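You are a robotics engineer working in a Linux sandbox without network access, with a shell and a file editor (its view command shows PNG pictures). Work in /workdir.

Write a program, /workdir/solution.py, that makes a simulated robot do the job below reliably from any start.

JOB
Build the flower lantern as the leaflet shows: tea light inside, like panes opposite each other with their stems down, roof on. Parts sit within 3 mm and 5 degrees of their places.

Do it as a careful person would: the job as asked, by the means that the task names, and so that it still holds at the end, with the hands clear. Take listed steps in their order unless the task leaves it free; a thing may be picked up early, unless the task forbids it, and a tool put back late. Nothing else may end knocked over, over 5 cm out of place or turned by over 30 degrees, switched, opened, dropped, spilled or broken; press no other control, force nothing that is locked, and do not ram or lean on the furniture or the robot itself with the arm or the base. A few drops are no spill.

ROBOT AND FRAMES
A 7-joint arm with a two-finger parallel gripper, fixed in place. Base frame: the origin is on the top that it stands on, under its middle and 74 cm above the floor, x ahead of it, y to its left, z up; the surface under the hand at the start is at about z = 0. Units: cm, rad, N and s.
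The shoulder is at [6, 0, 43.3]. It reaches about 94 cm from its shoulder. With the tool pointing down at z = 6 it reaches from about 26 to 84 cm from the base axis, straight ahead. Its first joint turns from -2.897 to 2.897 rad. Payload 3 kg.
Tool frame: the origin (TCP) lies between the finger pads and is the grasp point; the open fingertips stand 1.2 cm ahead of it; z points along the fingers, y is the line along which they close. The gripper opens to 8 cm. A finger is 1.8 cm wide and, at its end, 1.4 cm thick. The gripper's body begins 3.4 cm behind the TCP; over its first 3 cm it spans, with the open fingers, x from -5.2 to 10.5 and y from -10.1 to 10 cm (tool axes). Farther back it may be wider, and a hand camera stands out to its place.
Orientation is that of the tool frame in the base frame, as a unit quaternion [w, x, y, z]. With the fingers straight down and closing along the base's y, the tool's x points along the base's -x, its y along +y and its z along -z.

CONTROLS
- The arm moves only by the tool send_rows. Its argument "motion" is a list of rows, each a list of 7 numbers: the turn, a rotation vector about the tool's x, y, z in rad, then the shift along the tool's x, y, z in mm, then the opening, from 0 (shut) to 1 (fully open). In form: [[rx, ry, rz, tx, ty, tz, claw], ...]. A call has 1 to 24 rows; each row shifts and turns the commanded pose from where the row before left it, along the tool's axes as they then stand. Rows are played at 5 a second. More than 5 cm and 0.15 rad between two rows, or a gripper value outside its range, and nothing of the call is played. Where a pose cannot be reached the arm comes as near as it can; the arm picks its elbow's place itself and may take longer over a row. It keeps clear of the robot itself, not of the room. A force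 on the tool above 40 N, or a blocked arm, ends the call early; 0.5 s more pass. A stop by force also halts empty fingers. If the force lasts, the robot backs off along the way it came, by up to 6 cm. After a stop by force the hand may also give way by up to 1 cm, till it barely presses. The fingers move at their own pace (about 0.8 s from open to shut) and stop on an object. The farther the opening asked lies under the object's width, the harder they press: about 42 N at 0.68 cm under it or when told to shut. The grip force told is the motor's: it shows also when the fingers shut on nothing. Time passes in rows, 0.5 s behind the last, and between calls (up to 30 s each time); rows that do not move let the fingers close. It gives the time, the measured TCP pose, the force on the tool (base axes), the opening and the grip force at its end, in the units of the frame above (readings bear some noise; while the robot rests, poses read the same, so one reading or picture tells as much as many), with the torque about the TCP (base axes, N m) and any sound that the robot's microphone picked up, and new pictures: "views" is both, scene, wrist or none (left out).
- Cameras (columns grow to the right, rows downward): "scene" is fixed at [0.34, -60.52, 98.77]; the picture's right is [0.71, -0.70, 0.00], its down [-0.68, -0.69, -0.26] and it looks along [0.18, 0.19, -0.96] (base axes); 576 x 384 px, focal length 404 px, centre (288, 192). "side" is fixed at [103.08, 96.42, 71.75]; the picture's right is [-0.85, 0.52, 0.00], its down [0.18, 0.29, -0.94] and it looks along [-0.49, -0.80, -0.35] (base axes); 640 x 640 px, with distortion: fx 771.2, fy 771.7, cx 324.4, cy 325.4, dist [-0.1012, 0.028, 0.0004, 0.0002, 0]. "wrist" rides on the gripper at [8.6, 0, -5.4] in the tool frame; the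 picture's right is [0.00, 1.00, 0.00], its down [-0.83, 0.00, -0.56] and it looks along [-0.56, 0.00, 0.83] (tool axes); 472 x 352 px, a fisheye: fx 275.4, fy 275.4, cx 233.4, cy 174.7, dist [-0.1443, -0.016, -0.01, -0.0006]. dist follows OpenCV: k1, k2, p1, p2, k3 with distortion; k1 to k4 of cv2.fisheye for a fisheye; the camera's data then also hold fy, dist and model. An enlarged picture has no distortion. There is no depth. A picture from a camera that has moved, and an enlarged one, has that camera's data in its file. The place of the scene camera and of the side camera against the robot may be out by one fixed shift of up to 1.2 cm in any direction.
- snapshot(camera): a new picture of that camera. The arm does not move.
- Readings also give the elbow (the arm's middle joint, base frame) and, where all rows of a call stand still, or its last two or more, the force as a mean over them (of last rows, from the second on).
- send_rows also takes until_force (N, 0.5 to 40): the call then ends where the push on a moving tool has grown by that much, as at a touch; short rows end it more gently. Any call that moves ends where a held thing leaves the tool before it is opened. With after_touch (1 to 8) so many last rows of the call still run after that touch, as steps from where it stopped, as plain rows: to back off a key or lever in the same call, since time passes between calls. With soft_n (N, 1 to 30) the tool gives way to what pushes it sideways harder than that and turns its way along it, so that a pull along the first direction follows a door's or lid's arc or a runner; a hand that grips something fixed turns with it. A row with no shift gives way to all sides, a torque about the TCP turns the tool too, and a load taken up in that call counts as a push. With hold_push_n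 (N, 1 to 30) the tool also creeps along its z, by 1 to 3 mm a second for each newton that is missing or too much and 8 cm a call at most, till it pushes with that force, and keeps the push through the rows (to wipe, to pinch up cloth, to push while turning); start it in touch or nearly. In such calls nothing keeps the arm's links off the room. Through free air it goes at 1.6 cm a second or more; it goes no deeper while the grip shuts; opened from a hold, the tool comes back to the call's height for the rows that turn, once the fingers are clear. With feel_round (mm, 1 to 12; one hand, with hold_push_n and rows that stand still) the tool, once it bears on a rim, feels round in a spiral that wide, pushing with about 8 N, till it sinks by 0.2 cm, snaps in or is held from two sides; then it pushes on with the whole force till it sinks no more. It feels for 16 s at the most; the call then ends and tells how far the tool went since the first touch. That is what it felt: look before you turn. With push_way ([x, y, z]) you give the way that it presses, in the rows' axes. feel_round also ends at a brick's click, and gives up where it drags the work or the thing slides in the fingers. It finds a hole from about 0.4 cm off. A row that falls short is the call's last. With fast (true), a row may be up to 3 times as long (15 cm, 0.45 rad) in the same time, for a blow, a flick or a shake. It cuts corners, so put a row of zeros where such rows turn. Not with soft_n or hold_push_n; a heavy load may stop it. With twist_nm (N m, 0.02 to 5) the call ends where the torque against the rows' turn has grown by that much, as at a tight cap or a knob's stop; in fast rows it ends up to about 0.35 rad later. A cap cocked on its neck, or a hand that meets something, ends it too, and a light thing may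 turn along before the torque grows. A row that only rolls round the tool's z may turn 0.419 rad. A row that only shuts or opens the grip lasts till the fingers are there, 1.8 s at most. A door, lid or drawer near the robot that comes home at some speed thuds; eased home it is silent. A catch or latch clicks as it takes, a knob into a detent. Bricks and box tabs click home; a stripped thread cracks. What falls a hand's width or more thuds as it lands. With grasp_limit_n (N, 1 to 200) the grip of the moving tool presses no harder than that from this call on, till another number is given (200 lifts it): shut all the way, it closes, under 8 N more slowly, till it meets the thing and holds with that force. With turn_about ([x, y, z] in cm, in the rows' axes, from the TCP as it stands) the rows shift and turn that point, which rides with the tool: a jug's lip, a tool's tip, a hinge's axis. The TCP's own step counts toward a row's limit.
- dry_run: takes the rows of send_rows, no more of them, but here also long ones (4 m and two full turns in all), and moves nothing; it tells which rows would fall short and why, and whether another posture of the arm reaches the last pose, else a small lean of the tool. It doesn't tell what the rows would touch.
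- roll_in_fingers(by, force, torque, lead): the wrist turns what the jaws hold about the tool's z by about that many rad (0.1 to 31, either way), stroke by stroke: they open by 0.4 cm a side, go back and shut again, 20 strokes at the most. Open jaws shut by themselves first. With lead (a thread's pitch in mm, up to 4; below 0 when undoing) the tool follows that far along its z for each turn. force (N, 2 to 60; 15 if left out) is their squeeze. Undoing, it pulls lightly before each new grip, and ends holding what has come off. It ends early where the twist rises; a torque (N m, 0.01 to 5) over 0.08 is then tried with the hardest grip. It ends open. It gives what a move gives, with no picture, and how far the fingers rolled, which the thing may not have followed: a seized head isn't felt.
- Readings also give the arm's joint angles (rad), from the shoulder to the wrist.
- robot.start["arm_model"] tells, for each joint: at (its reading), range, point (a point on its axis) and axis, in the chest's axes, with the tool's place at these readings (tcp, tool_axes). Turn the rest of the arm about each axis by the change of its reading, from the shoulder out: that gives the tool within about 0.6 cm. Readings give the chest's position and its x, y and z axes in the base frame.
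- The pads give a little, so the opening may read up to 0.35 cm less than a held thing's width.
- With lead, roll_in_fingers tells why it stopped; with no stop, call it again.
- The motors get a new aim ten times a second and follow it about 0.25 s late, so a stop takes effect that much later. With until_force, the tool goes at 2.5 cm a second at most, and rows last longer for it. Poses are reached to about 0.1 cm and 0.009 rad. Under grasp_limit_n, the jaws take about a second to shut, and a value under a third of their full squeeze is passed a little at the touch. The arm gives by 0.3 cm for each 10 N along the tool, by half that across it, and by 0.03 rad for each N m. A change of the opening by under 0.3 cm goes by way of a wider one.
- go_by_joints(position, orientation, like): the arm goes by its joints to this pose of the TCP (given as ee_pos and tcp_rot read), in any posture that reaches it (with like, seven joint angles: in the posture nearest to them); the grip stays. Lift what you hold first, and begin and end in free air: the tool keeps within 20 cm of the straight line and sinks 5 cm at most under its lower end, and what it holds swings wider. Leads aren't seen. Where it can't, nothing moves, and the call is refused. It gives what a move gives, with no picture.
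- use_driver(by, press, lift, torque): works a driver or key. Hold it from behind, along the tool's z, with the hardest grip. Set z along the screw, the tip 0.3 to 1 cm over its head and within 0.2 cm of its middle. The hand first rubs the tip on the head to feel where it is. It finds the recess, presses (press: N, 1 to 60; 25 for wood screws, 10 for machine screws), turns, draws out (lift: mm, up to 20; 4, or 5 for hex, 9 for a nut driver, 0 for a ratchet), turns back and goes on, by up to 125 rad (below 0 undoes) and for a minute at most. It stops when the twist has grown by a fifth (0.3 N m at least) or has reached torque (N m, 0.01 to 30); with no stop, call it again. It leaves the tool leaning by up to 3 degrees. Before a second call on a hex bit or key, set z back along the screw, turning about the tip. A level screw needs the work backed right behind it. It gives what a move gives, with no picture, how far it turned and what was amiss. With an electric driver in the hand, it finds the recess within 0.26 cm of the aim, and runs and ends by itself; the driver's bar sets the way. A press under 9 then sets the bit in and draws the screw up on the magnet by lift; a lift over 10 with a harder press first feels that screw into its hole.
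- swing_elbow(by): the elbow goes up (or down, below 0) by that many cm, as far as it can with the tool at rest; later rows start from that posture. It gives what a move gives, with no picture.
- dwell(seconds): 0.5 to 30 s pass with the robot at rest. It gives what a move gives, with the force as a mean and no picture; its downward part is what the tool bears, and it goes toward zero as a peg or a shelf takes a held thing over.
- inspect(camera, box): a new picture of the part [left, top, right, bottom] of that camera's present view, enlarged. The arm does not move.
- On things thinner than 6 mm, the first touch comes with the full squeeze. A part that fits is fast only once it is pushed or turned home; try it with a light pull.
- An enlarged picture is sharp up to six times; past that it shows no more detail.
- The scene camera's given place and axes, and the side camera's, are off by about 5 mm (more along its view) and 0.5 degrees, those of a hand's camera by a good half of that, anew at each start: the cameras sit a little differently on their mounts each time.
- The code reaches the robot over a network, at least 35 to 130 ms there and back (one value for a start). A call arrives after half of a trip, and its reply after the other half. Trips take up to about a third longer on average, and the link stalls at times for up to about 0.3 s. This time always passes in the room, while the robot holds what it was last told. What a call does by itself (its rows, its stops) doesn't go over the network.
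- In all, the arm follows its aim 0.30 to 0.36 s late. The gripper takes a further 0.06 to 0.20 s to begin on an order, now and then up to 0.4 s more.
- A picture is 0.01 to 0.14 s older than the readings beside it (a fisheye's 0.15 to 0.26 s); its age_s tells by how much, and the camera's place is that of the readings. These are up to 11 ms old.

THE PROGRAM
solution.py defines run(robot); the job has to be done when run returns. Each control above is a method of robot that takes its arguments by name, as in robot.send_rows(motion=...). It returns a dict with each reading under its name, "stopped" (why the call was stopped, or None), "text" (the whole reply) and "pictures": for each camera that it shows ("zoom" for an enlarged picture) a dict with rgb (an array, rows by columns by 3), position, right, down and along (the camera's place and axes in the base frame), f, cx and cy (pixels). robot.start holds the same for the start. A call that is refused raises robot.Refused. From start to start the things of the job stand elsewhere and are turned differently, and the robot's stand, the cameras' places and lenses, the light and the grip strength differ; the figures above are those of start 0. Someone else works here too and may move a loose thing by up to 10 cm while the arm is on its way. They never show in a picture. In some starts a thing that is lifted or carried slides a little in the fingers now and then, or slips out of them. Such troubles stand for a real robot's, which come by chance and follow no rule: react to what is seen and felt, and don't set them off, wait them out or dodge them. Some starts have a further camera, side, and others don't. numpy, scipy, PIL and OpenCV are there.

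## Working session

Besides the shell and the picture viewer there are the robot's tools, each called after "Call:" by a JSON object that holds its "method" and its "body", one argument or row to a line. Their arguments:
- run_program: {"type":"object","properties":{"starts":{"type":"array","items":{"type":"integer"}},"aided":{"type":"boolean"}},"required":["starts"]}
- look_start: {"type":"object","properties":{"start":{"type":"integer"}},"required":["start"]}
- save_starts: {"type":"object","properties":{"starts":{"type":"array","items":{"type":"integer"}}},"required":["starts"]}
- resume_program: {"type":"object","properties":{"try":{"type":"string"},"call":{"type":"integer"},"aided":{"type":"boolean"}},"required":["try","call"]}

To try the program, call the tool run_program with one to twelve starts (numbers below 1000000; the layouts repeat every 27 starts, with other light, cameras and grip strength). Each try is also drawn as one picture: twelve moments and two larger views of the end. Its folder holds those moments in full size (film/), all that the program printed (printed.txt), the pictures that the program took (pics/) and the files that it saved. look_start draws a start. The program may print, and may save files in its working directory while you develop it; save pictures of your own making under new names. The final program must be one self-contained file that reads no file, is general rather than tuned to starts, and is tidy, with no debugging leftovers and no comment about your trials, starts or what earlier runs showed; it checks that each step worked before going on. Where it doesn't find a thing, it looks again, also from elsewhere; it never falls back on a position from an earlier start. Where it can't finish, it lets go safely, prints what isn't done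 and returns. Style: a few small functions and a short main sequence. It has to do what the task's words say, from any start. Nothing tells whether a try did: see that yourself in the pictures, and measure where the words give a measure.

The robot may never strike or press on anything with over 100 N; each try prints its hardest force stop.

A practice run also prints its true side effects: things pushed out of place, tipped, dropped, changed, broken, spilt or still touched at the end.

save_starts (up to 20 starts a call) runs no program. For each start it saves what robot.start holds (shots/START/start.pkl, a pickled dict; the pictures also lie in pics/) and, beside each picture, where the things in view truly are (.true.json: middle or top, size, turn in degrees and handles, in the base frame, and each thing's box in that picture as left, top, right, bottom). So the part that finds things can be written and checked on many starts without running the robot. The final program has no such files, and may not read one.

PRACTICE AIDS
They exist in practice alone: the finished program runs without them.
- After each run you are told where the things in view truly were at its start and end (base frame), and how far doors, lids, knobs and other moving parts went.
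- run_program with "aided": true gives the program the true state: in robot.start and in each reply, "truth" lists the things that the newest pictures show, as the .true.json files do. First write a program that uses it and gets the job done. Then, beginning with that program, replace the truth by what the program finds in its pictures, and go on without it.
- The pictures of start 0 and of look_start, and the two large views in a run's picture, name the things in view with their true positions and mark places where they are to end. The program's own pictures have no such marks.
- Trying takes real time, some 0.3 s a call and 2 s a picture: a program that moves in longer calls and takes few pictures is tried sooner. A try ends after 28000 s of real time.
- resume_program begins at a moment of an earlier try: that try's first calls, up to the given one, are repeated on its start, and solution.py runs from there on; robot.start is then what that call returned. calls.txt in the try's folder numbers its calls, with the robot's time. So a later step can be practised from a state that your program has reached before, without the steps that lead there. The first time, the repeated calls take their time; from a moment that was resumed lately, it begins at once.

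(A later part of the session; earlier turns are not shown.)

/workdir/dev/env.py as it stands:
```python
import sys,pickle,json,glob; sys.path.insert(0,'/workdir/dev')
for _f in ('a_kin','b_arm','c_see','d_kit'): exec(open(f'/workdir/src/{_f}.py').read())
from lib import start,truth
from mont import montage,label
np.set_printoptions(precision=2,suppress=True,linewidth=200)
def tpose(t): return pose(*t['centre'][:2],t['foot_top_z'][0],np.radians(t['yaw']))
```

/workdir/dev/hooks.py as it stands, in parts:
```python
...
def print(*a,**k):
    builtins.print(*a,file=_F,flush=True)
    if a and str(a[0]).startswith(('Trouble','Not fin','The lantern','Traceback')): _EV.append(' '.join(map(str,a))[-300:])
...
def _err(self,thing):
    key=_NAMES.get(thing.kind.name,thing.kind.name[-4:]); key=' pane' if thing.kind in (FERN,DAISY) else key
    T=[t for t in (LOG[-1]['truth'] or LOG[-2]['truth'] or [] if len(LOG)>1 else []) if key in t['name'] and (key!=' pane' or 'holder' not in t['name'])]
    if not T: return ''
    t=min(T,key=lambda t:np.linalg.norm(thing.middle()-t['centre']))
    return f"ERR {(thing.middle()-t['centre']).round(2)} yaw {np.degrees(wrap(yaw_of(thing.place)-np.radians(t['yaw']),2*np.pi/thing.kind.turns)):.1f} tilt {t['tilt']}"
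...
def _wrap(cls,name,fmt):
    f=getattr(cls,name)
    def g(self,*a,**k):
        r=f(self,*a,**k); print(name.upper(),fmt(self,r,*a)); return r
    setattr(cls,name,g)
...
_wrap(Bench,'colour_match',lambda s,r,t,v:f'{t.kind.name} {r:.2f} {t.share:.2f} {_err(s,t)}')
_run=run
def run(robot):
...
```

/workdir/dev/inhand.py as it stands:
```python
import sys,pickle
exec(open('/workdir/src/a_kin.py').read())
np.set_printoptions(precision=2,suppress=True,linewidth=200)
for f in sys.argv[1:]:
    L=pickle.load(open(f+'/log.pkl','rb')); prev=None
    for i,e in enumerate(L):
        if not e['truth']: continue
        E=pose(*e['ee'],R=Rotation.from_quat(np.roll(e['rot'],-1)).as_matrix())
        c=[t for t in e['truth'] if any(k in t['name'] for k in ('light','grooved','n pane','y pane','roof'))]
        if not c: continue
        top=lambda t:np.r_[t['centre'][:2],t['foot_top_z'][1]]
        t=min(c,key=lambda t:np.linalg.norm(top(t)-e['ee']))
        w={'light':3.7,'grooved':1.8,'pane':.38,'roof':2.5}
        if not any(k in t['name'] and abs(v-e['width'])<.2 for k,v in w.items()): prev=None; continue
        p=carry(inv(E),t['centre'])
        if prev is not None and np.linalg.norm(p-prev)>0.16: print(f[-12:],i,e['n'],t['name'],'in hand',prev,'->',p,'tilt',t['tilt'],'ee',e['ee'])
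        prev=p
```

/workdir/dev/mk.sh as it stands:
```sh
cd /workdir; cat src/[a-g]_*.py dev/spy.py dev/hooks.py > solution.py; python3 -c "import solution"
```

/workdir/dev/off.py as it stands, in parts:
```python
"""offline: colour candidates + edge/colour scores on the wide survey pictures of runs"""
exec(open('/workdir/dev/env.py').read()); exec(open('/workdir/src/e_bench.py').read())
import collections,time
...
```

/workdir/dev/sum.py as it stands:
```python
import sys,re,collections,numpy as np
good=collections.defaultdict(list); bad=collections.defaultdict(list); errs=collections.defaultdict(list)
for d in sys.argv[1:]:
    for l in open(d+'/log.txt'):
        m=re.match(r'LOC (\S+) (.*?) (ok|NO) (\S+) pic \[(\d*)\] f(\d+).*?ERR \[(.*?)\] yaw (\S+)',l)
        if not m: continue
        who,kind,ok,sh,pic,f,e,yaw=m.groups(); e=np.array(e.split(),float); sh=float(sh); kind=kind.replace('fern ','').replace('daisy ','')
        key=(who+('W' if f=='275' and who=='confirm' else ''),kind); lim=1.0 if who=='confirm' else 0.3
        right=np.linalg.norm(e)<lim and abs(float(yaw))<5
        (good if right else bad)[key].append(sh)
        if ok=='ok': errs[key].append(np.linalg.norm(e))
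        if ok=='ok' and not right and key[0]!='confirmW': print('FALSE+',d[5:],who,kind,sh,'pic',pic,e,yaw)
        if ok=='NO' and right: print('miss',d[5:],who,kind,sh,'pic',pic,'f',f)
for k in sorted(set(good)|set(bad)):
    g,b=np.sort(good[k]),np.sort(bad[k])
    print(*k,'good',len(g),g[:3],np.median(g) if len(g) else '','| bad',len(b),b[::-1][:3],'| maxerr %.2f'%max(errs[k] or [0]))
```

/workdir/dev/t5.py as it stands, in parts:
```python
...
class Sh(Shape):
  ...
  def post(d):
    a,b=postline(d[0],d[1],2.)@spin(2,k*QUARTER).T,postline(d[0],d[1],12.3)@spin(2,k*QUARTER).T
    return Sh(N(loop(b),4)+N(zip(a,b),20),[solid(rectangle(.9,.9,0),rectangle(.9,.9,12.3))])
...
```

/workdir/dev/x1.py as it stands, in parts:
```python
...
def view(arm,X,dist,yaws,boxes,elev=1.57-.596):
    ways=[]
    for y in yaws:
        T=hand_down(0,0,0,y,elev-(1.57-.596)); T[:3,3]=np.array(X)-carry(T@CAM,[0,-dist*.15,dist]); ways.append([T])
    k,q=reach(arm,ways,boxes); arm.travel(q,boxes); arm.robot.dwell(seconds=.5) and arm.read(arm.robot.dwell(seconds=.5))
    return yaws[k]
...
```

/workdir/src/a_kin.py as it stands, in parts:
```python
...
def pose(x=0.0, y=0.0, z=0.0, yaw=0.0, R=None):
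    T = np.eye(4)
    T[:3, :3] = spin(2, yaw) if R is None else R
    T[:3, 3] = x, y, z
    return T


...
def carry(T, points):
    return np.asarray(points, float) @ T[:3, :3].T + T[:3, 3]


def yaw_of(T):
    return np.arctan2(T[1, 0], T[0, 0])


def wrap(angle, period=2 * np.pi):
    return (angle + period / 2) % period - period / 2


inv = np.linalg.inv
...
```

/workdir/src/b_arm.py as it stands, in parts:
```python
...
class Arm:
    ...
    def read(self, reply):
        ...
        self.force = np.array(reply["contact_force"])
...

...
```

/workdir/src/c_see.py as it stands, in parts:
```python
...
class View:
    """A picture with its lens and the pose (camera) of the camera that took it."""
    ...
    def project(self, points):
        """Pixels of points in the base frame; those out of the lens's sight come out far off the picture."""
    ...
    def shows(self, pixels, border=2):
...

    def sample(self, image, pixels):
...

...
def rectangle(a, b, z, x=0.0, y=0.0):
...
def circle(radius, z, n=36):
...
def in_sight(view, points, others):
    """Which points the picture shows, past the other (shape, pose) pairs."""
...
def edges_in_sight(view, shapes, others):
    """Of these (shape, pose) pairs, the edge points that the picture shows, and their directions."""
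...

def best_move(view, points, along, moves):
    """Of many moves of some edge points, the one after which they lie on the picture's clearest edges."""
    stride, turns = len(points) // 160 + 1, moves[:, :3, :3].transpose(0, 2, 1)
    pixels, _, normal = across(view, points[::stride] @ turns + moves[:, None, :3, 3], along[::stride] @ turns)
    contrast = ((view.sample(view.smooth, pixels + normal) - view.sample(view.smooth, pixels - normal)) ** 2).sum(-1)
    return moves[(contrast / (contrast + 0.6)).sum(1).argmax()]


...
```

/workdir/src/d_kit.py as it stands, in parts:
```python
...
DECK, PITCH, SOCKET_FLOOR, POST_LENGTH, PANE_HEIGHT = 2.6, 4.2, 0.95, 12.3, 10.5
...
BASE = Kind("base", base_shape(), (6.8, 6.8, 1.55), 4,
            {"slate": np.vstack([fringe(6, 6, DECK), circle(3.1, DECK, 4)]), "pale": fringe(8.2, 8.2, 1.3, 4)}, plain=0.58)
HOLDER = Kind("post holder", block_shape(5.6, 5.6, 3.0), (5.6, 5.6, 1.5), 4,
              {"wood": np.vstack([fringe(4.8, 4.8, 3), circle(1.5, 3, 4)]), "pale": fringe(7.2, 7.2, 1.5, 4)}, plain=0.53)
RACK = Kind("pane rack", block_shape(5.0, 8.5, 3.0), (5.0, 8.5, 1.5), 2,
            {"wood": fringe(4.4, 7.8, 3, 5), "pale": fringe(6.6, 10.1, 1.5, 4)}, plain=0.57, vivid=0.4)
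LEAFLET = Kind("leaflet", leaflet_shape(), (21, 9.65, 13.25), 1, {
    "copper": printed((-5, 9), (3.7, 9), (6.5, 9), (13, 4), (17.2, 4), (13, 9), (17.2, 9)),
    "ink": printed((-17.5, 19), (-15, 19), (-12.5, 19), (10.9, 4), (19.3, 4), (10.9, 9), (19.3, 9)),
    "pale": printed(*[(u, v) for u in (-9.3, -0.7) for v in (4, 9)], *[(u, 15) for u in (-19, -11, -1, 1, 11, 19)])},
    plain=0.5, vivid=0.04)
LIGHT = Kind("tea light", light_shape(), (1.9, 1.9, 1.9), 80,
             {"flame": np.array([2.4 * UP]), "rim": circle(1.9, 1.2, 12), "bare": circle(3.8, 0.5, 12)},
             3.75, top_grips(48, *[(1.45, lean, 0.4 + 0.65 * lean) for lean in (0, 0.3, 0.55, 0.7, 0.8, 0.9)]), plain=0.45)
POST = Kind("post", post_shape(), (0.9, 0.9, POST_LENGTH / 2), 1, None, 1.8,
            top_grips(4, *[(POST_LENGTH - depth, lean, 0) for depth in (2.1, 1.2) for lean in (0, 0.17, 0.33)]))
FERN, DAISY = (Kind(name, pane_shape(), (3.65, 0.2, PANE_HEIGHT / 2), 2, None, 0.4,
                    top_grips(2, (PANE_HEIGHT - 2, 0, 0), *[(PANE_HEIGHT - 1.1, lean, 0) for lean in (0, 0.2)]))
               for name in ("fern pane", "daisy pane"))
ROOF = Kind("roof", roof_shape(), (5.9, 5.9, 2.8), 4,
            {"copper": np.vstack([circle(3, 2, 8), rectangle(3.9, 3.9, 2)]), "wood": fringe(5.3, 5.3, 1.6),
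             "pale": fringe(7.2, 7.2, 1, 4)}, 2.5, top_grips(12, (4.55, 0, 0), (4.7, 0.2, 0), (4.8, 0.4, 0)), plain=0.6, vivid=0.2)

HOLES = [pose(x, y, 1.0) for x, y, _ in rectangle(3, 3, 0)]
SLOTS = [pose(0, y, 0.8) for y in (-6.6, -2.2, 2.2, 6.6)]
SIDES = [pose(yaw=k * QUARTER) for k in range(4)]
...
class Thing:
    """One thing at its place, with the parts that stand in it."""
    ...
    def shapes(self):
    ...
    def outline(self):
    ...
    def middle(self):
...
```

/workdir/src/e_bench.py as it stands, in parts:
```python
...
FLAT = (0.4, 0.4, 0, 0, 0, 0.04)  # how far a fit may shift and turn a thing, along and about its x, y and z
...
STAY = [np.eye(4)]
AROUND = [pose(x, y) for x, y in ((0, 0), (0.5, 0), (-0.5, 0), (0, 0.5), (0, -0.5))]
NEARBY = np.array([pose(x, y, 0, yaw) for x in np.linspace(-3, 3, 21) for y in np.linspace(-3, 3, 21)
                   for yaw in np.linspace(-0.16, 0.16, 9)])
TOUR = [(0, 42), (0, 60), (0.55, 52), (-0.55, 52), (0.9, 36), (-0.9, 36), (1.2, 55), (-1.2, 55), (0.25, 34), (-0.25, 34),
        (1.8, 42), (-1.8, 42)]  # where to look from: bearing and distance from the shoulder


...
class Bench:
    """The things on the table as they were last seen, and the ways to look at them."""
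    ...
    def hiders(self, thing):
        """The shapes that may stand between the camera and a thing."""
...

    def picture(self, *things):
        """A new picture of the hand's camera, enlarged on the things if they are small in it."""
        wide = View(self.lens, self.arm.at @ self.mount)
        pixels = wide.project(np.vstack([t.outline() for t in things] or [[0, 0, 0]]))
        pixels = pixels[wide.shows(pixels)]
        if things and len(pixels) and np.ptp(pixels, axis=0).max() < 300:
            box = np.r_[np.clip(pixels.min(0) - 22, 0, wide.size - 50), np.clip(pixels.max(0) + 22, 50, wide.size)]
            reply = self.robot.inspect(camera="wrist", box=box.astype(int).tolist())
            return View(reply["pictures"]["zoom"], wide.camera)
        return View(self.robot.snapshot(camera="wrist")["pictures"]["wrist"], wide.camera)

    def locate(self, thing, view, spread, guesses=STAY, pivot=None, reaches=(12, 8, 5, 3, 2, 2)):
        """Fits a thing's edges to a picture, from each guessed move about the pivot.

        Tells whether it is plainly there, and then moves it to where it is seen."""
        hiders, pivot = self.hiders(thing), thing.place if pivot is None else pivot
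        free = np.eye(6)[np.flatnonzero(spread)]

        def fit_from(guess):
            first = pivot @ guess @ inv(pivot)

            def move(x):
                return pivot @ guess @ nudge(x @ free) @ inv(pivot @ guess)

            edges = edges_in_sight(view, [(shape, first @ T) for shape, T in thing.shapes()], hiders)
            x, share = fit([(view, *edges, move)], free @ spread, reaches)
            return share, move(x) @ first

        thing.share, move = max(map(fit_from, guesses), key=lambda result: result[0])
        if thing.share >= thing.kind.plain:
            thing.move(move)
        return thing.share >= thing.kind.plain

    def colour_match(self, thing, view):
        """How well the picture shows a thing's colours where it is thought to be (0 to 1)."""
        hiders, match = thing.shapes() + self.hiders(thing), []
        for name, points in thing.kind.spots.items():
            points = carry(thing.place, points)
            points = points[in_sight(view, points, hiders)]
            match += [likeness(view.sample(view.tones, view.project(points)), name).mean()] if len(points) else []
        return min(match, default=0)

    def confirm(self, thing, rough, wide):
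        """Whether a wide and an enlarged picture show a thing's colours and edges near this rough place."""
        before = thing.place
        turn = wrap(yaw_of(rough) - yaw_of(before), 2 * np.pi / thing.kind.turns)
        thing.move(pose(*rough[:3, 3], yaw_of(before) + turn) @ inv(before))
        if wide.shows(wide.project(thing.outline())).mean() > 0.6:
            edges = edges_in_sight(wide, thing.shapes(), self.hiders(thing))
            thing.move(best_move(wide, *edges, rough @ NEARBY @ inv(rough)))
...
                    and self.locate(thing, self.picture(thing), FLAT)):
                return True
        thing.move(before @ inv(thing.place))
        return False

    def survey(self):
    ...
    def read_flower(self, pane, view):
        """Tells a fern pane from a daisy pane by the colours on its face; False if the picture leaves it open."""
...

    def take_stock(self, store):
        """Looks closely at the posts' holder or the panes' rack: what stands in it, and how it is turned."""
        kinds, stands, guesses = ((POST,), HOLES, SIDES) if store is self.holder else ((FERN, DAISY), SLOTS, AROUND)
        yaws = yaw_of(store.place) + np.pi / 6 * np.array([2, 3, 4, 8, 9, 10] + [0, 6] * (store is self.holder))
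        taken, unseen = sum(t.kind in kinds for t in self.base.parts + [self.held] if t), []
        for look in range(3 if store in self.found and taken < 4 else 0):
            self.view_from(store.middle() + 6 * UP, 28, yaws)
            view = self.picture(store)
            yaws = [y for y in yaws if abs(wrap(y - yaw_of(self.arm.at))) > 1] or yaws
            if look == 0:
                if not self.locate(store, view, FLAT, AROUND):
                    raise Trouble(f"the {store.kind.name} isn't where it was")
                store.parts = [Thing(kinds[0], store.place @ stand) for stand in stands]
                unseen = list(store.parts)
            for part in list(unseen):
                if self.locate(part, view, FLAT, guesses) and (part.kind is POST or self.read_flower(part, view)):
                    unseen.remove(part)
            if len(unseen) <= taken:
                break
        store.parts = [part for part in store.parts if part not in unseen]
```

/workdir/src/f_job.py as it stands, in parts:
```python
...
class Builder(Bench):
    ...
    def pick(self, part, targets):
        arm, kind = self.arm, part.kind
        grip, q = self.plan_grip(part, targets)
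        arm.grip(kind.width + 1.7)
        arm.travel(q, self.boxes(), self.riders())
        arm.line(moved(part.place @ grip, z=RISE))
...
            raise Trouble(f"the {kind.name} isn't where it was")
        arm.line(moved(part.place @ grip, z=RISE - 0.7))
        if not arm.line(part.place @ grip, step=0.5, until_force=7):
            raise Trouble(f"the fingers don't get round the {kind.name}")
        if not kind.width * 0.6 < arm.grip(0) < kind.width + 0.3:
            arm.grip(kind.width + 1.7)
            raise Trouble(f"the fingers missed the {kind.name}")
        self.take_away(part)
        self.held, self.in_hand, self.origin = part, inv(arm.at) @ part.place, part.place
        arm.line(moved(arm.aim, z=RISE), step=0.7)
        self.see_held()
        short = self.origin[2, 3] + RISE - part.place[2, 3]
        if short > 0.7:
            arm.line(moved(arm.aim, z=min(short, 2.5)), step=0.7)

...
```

```bash
cd /workdir && cat dev/mont.py | head -20; python3 dev/inhand.py runs/014_* runs/012_* | cut -c1-150; cat > dev/pic.py <<'EOF'
"""python3 dev/pic.py out.png run:pic[:nofit] ... : logged pictures with the last fitted outlines"""
exec(open('/workdir/dev/env.py').read())
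K={k.name:k for k in (BASE,HOLDER,RACK,LEAFLET,LIGHT,POST,FERN,DAISY,ROOF)}
ims=[];cache={}
for a in sys.argv[2:]:
    r,i,*o=a.split(':'); d=glob.glob(f'/workdir/runs/{r}')[0]
    L=cache.setdefault(d,None) or pickle.load(open(d+'/log.pkl','rb')); cache[d]=L; e=L[int(i)]
    im=np.ascontiguousarray(e['pic']['rgb']).copy()
    if not o:
        for name,before,after,cam,at in e.get('fits',[]):
            v=View(e['pic'],cam); P,_=edges_in_sight(v,[(K[name].shape,after)],[])
            for u in v.project(P)[::2]: cv2.circle(im,tuple(int(x) for x in u),1,(255,0,0),-1)
    s=480/max(im.shape[:2]); im=cv2.resize(im,None,fx=s,fy=s,interpolation=cv2.INTER_AREA); c=np.zeros((480,480,3),np.uint8); c[:im.shape[0],:im.shape[1]]=im
    cv2.putText(c,a,(4,474),0,0.5,(255,255,0),1); ims.append(c)
n=min(3,len(ims)); ims+=[ims[0]*0]*(-len(ims)%n)
cv2.imwrite(sys.argv[1],np.vstack([np.hstack(ims[i:i+n]) for i in range(0,len(ims),n)])[...,::-1])
EOF
python3 dev/pic.py pics/a1.png 014_start14:14 014_start4:15 014_start21:18 014_start13:5 014_start13:16 014_start14:12:n
```

```text
import pickle,sys,cv2,numpy as np
def montage(ims,cols,path='/workdir/dev/a.png'):
    h=max(i.shape[0] for i in ims);w=max(i.shape[1] for i in ims)
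    ims=[cv2.copyMakeBorder(i,0,h-i.shape[0],0,w-i.shape[1],0) for i in ims]
    while len(ims)%cols: ims.append(ims[0]*0)
    cv2.imwrite(path,np.vstack([np.hstack(ims[i:i+cols]) for i in range(0,len(ims),cols)]))
def label(rgb,t):
    im=np.ascontiguousarray(rgb[:,:,::-1]); cv2.putText(im,t,(3,15),0,0.5,(0,0,255),1); return im
if __name__=='__main__':
    L=pickle.load(open(sys.argv[1],'rb'))
    import re
    ims=[label(e['pic']['rgb'],f"{i} {e['name']} f{e['pic']['f']:.0f}") for i,e in enumerate(L) if re.search(sys.argv[2],e['name'])]
    montage(ims,int(sys.argv[3]) if len(sys.argv)>3 else 4)
/014_start14 97 387 lantern roof in hand [-0.06  0.01  1.8 ] -> [-0.51  0.    1.92] tilt 0 ee [23.55, -44.16, 21.13]
```

View /workdir/pics/a1.png

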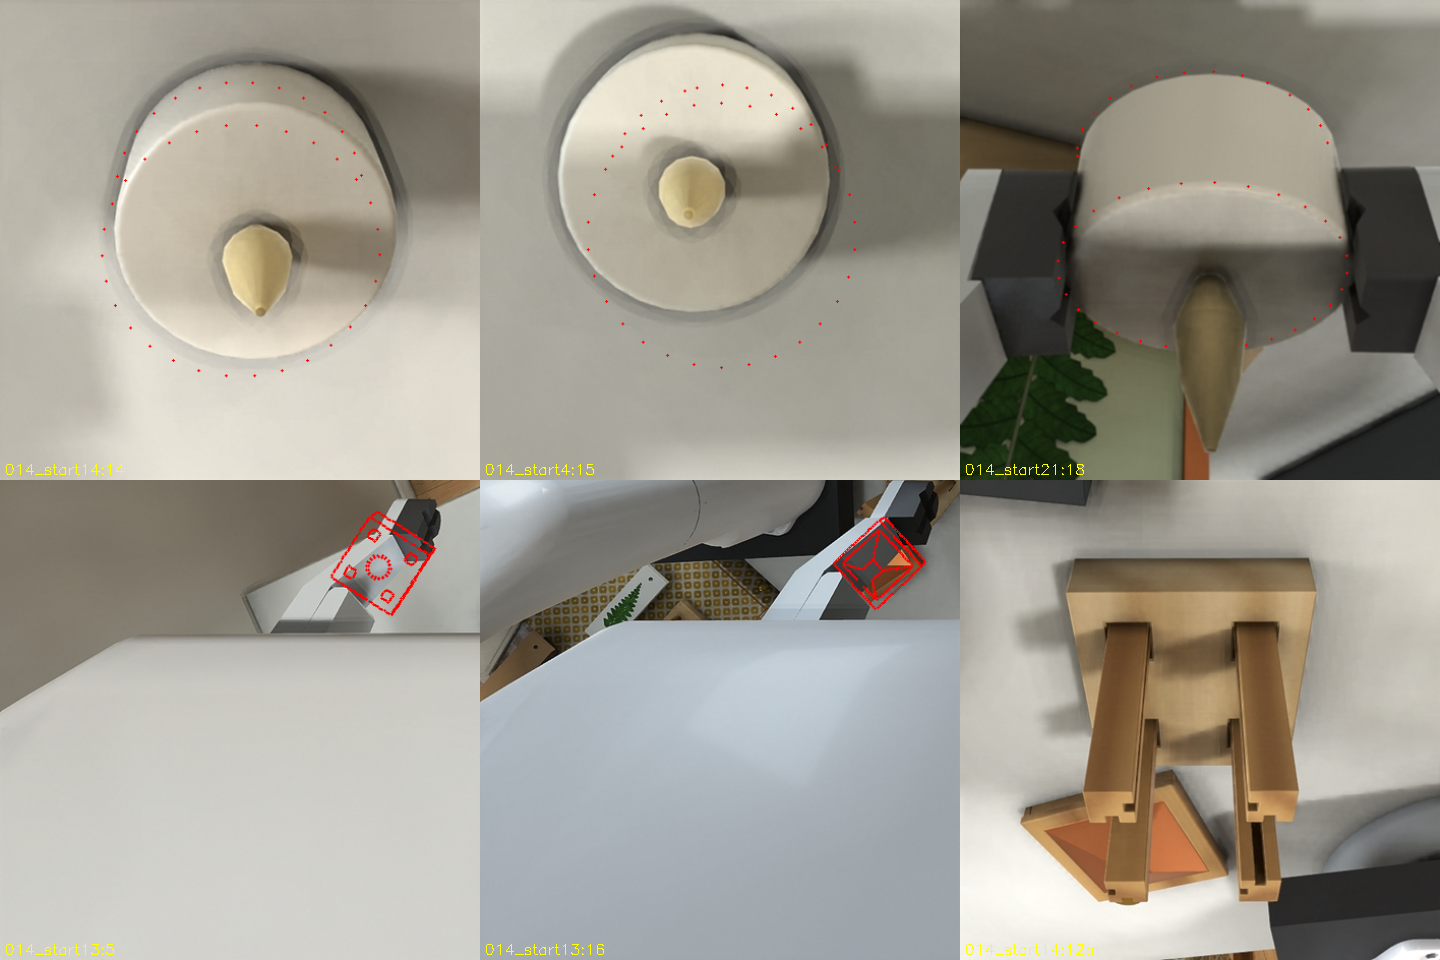

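```bash
cd /workdir && python3 - <<'EOF'
p='src/e_bench.py'; s=open(p).read()
old=s[s.index('    def picture('):s.index('    def locate(')]
new='''    def picture(self, *things):
        """A new picture of the hand's camera, enlarged on the things if they are small in it."""
        wide = View(self.lens, self.arm.at @ self.mount)
        surroundings = [t.middle() + circle(5.5, 0, 12) @ wide.camera[:3, :3].T for t in things]
        pixels = wide.project(np.vstack([np.zeros((0, 3))] + surroundings + [t.outline() for t in things]))
        pixels = pixels[wide.shows(pixels, -50)]
        if len(pixels) and np.ptp(pixels, axis=0).max() < 320:
            box = np.r_[np.clip(pixels.min(0) - 14, 0, wide.size - 60), np.clip(pixels.max(0) + 14, 60, wide.size)]
            reply = self.robot.inspect(camera="wrist", box=box.astype(int).tolist())
            return View(reply["pictures"]["zoom"], wide.camera)
        return View(self.robot.snapshot(camera="wrist")["pictures"]["wrist"], wide.camera)

    def search(self, thing, view, moves, pivot):
        """Of many moves about a pivot, the one after which a thing's edges show best in a picture."""
        edges = edges_in_sight(view, thing.shapes(), self.hiders(thing))
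        return moves[clearest(view, *edges, pivot @ moves @ inv(pivot))]

'''
s=s.replace(old,new)
s=s.replace('''        if wide.shows(wide.project(thing.outline())).mean() > 0.6:
            edges = edges_in_sight(wide, thing.shapes(), self.hiders(thing))
            thing.move(best_move(wide, *edges, rough @ NEARBY @ inv(rough)))
            if (self.locate(thing, wide, FLAT, reaches=(4, 3, 2, 2)) and self.colour_match(thing, wide) > thing.kind.vivid
                    and self.locate(thing, self.picture(thing), FLAT)):
                return True
        thing.move(before @ inv(thing.place))
        return False
''','''        if (self.in_view(thing, wide)
                and self.locate(thing, wide, FLAT, [self.search(thing, wide, NEARBY, rough)], rough, (4, 3, 2, 2))
                and self.in_view(thing, wide) and self.colour_match(thing, wide) > thing.kind.vivid
                and self.locate(thing, self.picture(thing), FLAT)):
            return True
        thing.move(before @ inv(thing.place))
        return False
''')
s=s.replace('''    def colour_match(''','''    def in_view(self, thing, view):
        return in_sight(view, thing.outline(), self.hiders(thing)).mean() > 0.65

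    def colour_match(''')
s=s.replace('''NEARBY = np.array([pose(x, y, 0, yaw) for x in np.linspace(-3, 3, 21) for y in np.linspace(-3, 3, 21)
                   for yaw in np.linspace(-0.16, 0.16, 9)])
''','''NEARBY = np.array([pose(x, y, 0, yaw) for x in np.linspace(-3, 3, 21) for y in np.linspace(-3, 3, 21)
                   for yaw in np.linspace(-0.16, 0.16, 9)])
CLOSE_BY = np.array([pose(x, y, 0, yaw) for x in np.linspace(-1.2, 1.2, 31) for y in np.linspace(-1.2, 1.2, 31)
                     for yaw in np.linspace(-0.04, 0.04, 5)])
''')
s=s.replace('''    def take_stock(''','''    def read_grooves(self, post, view):
        """Turns a post's frame to its grooves, which show as notches in its top; False if the picture leaves it open."""
        patch, notches = rectangle(0.09, 0.12, POST_LENGTH, 0.68), []
        for side in SIDES:
            points = carry(post.place @ side, [patch + [0, y, 0] for y in (0, -0.56, 0.56)])
            if not in_sight(view, points.reshape(-1, 3), self.hiders(post)).all():
                return False
            middle, *corners = view.sample(view.smooth, view.project(points))
            notches.append(min(np.linalg.norm(middle - corner.mean(0), axis=1).mean() for corner in corners))
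        pairs = np.minimum(notches, np.roll(notches, -1))
        post.place = post.place @ SIDES[pairs.argmax()]
        return pairs.max() > 1.5 * np.roll(notches, -pairs.argmax())[2:].max()

    def take_stock(''')
s=s.replace('''        kinds, stands, guesses = ((POST,), HOLES, SIDES) if store is self.holder else ((FERN, DAISY), SLOTS, AROUND)
''','''        kinds, stands = ((POST,), HOLES) if store is self.holder else ((FERN, DAISY), SLOTS)
        read = self.read_grooves if store is self.holder else self.read_flower
''').replace('''if self.locate(part, view, FLAT, guesses) and (part.kind is POST or self.read_flower(part, view)):''','''if self.locate(part, view, (0.15, 0.15, 0, 0, 0, 0.02)) and read(part, view):''')
open(p,'w').write(s)
p='src/c_see.py'; s=open(p).read()
s=s.replace('''def best_move(view, points, along, moves):
    """Of many moves of some edge points, the one after which they lie on the picture's clearest edges."""
''','''def clearest(view, points, along, moves):
    """Which of many moves lays some edge points on the picture's clearest edges."""
    if not len(points):
        return 0
''').replace("return moves[(contrast / (contrast + 0.6)).sum(1).argmax()]","return (contrast / (contrast + 0.6)).sum(1).argmax()")
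open(p,'w').write(s)
EOF
cat > dev/off2.py <<'EOF'
"""offline: groove reading on the logged pictures"""
exec(open('/workdir/dev/env.py').read()); exec(open('/workdir/src/e_bench.py').read().replace("        pairs = np.minimum(notches","        self.n=notches\n        pairs = np.minimum(notches"))
class A: width=8.0; at=pose(z=200)
out=[]
for d in sys.argv[1:]:
    for i,e in enumerate(pickle.load(open(d+'/log.pkl','rb'))):
        for name,before,after,cam,at in e.get('fits',[]):
            if name!='post' or not e['truth']: continue
            b=Bench.__new__(Bench); b.arm=A; A.at=at; A.width=e['width']; b.found=[]; b.held=None; t=Thing(POST,after); b.n=None
            tr=min([x for x in e['truth'] if 'grooved' in x['name']],key=lambda x:np.linalg.norm(t.middle()-x['centre']))
            ok=b.read_grooves(t,View(e['pic'],cam)); right=abs(wrap(yaw_of(t.place)-np.radians(tr['yaw'])))<0.3
            if b.n is None: out.append((e['width']>7,None,None,0,0)); continue
            n=np.sort(b.n); out.append((e['width']>7,ok,right,n[2],n[1]))
            if not(ok and right): print(d[5:],i,e['width'],ok,right,np.array(b.n))
import collections; print(collections.Counter(o[:3] for o in out)); o=np.array([x[3:] for x in out if x[1]]); print(np.percentile(o,[0,5,50,95,100],axis=0).T)
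EOF
python3 dev/off2.py runs/014_* runs/013_*
```

```text
014_start10 38 1.78 False True [1.84 0.41 1.15 0.2 ]
014_start10 39 1.78 False True [2.83 0.89 0.56 0.82]
014_start13 40 3.47 False True [0.69 5.98 0.49 0.19]
014_start14 62 1.76 False True [3.24 1.43 4.9  0.32]
014_start14 65 3.48 False True [1.4  7.74 0.99 0.18]
014_start14 66 1.8 False False [2.3  8.41 2.38 0.6 ]
014_start21 29 1.77 False True [1.01 3.03 0.09 0.71]
014_start21 31 1.77 False True [0.67 3.18 0.16 0.56]
014_start21 34 3.49 False True [0.53 4.41 0.5  0.22]
014_start21 40 1.79 False True [0.14 0.35 0.13 0.31]
014_start21 41 1.79 False False [0.08 0.37 0.12 0.49]
014_start24 29 1.79 False True [2.5  7.85 2.01 0.51]
014_start4 13 8.0 False False [1.06 6.72 1.12 0.41]
014_start4 22 5.38 False False [1.18 6.46 1.28 0.39]
013_start4 35 8.0 False False [1.11 6.6  1.27 0.35]
Counter({(False, np.True_, np.True_): 105, (True, np.True_, np.True_): 34, (False, np.False_, np.True_): 10, (False, np.False_, np.False_): 3, (False, None, None): 2, (True, np.False_, np.False_): 2})
[[ 0.61  0.95  3.73  8.28 11.56]
 [ 0.13  0.23  0.53  0.98  2.1 ]]
```

```bash
cd /workdir && python3 - <<'EOF'
p='src/e_bench.py'; s=open(p).read()
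s=s.replace('''        post.place = post.place @ SIDES[pairs.argmax()]
        return pairs.max() > 1.5 * np.roll(notches, -pairs.argmax())[2:].max()
''','''        post.place = post.place @ SIDES[pairs.argmax()]
        return pairs.max() > 0.2 + 1.5 * np.roll(notches, -pairs.argmax())[2:].max()
''')
open(p,'w').write(s)
p='src/f_job.py'; s=open(p).read()
s=s.replace('''        if not self.locate(part, self.picture(part), (0.3, 0.3, 0, 0.003, 0.003, 0.04), AROUND):
''','''        view = self.picture(part)
        guesses = STAY + [self.search(part, view, CLOSE_BY, part.place)] * (part in self.found)
        if not self.locate(part, view, (0.2, 0.2, 0, 0.003, 0.003, 0.03), guesses):
''')
open(p,'w').write(s)
p='src/d_kit.py'; s=open(p).read()
s=s.replace("plain=0.6, vivid=0.2","plain=0.56, vivid=0.2")
open(p,'w').write(s)
p='dev/hooks.py'; s=open(p).read()
s=s.replace("_run=run","_wrap(Bench,'read_grooves',lambda s,r,t,v:f'{r} {_err(s,t)}')\n_run=run")
open(p,'w').write(s)
EOF
sed -i 's/right=np.linalg.norm(e)<lim and abs(float(yaw))<5/right=np.linalg.norm(e)<(0.45 if who=="see_held" and kind=="pane" else lim) and (abs(float(yaw))<5 or who=="take_stock")/' dev/sum.py
sh dev/mk.sh
```

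```text
(no output)
```

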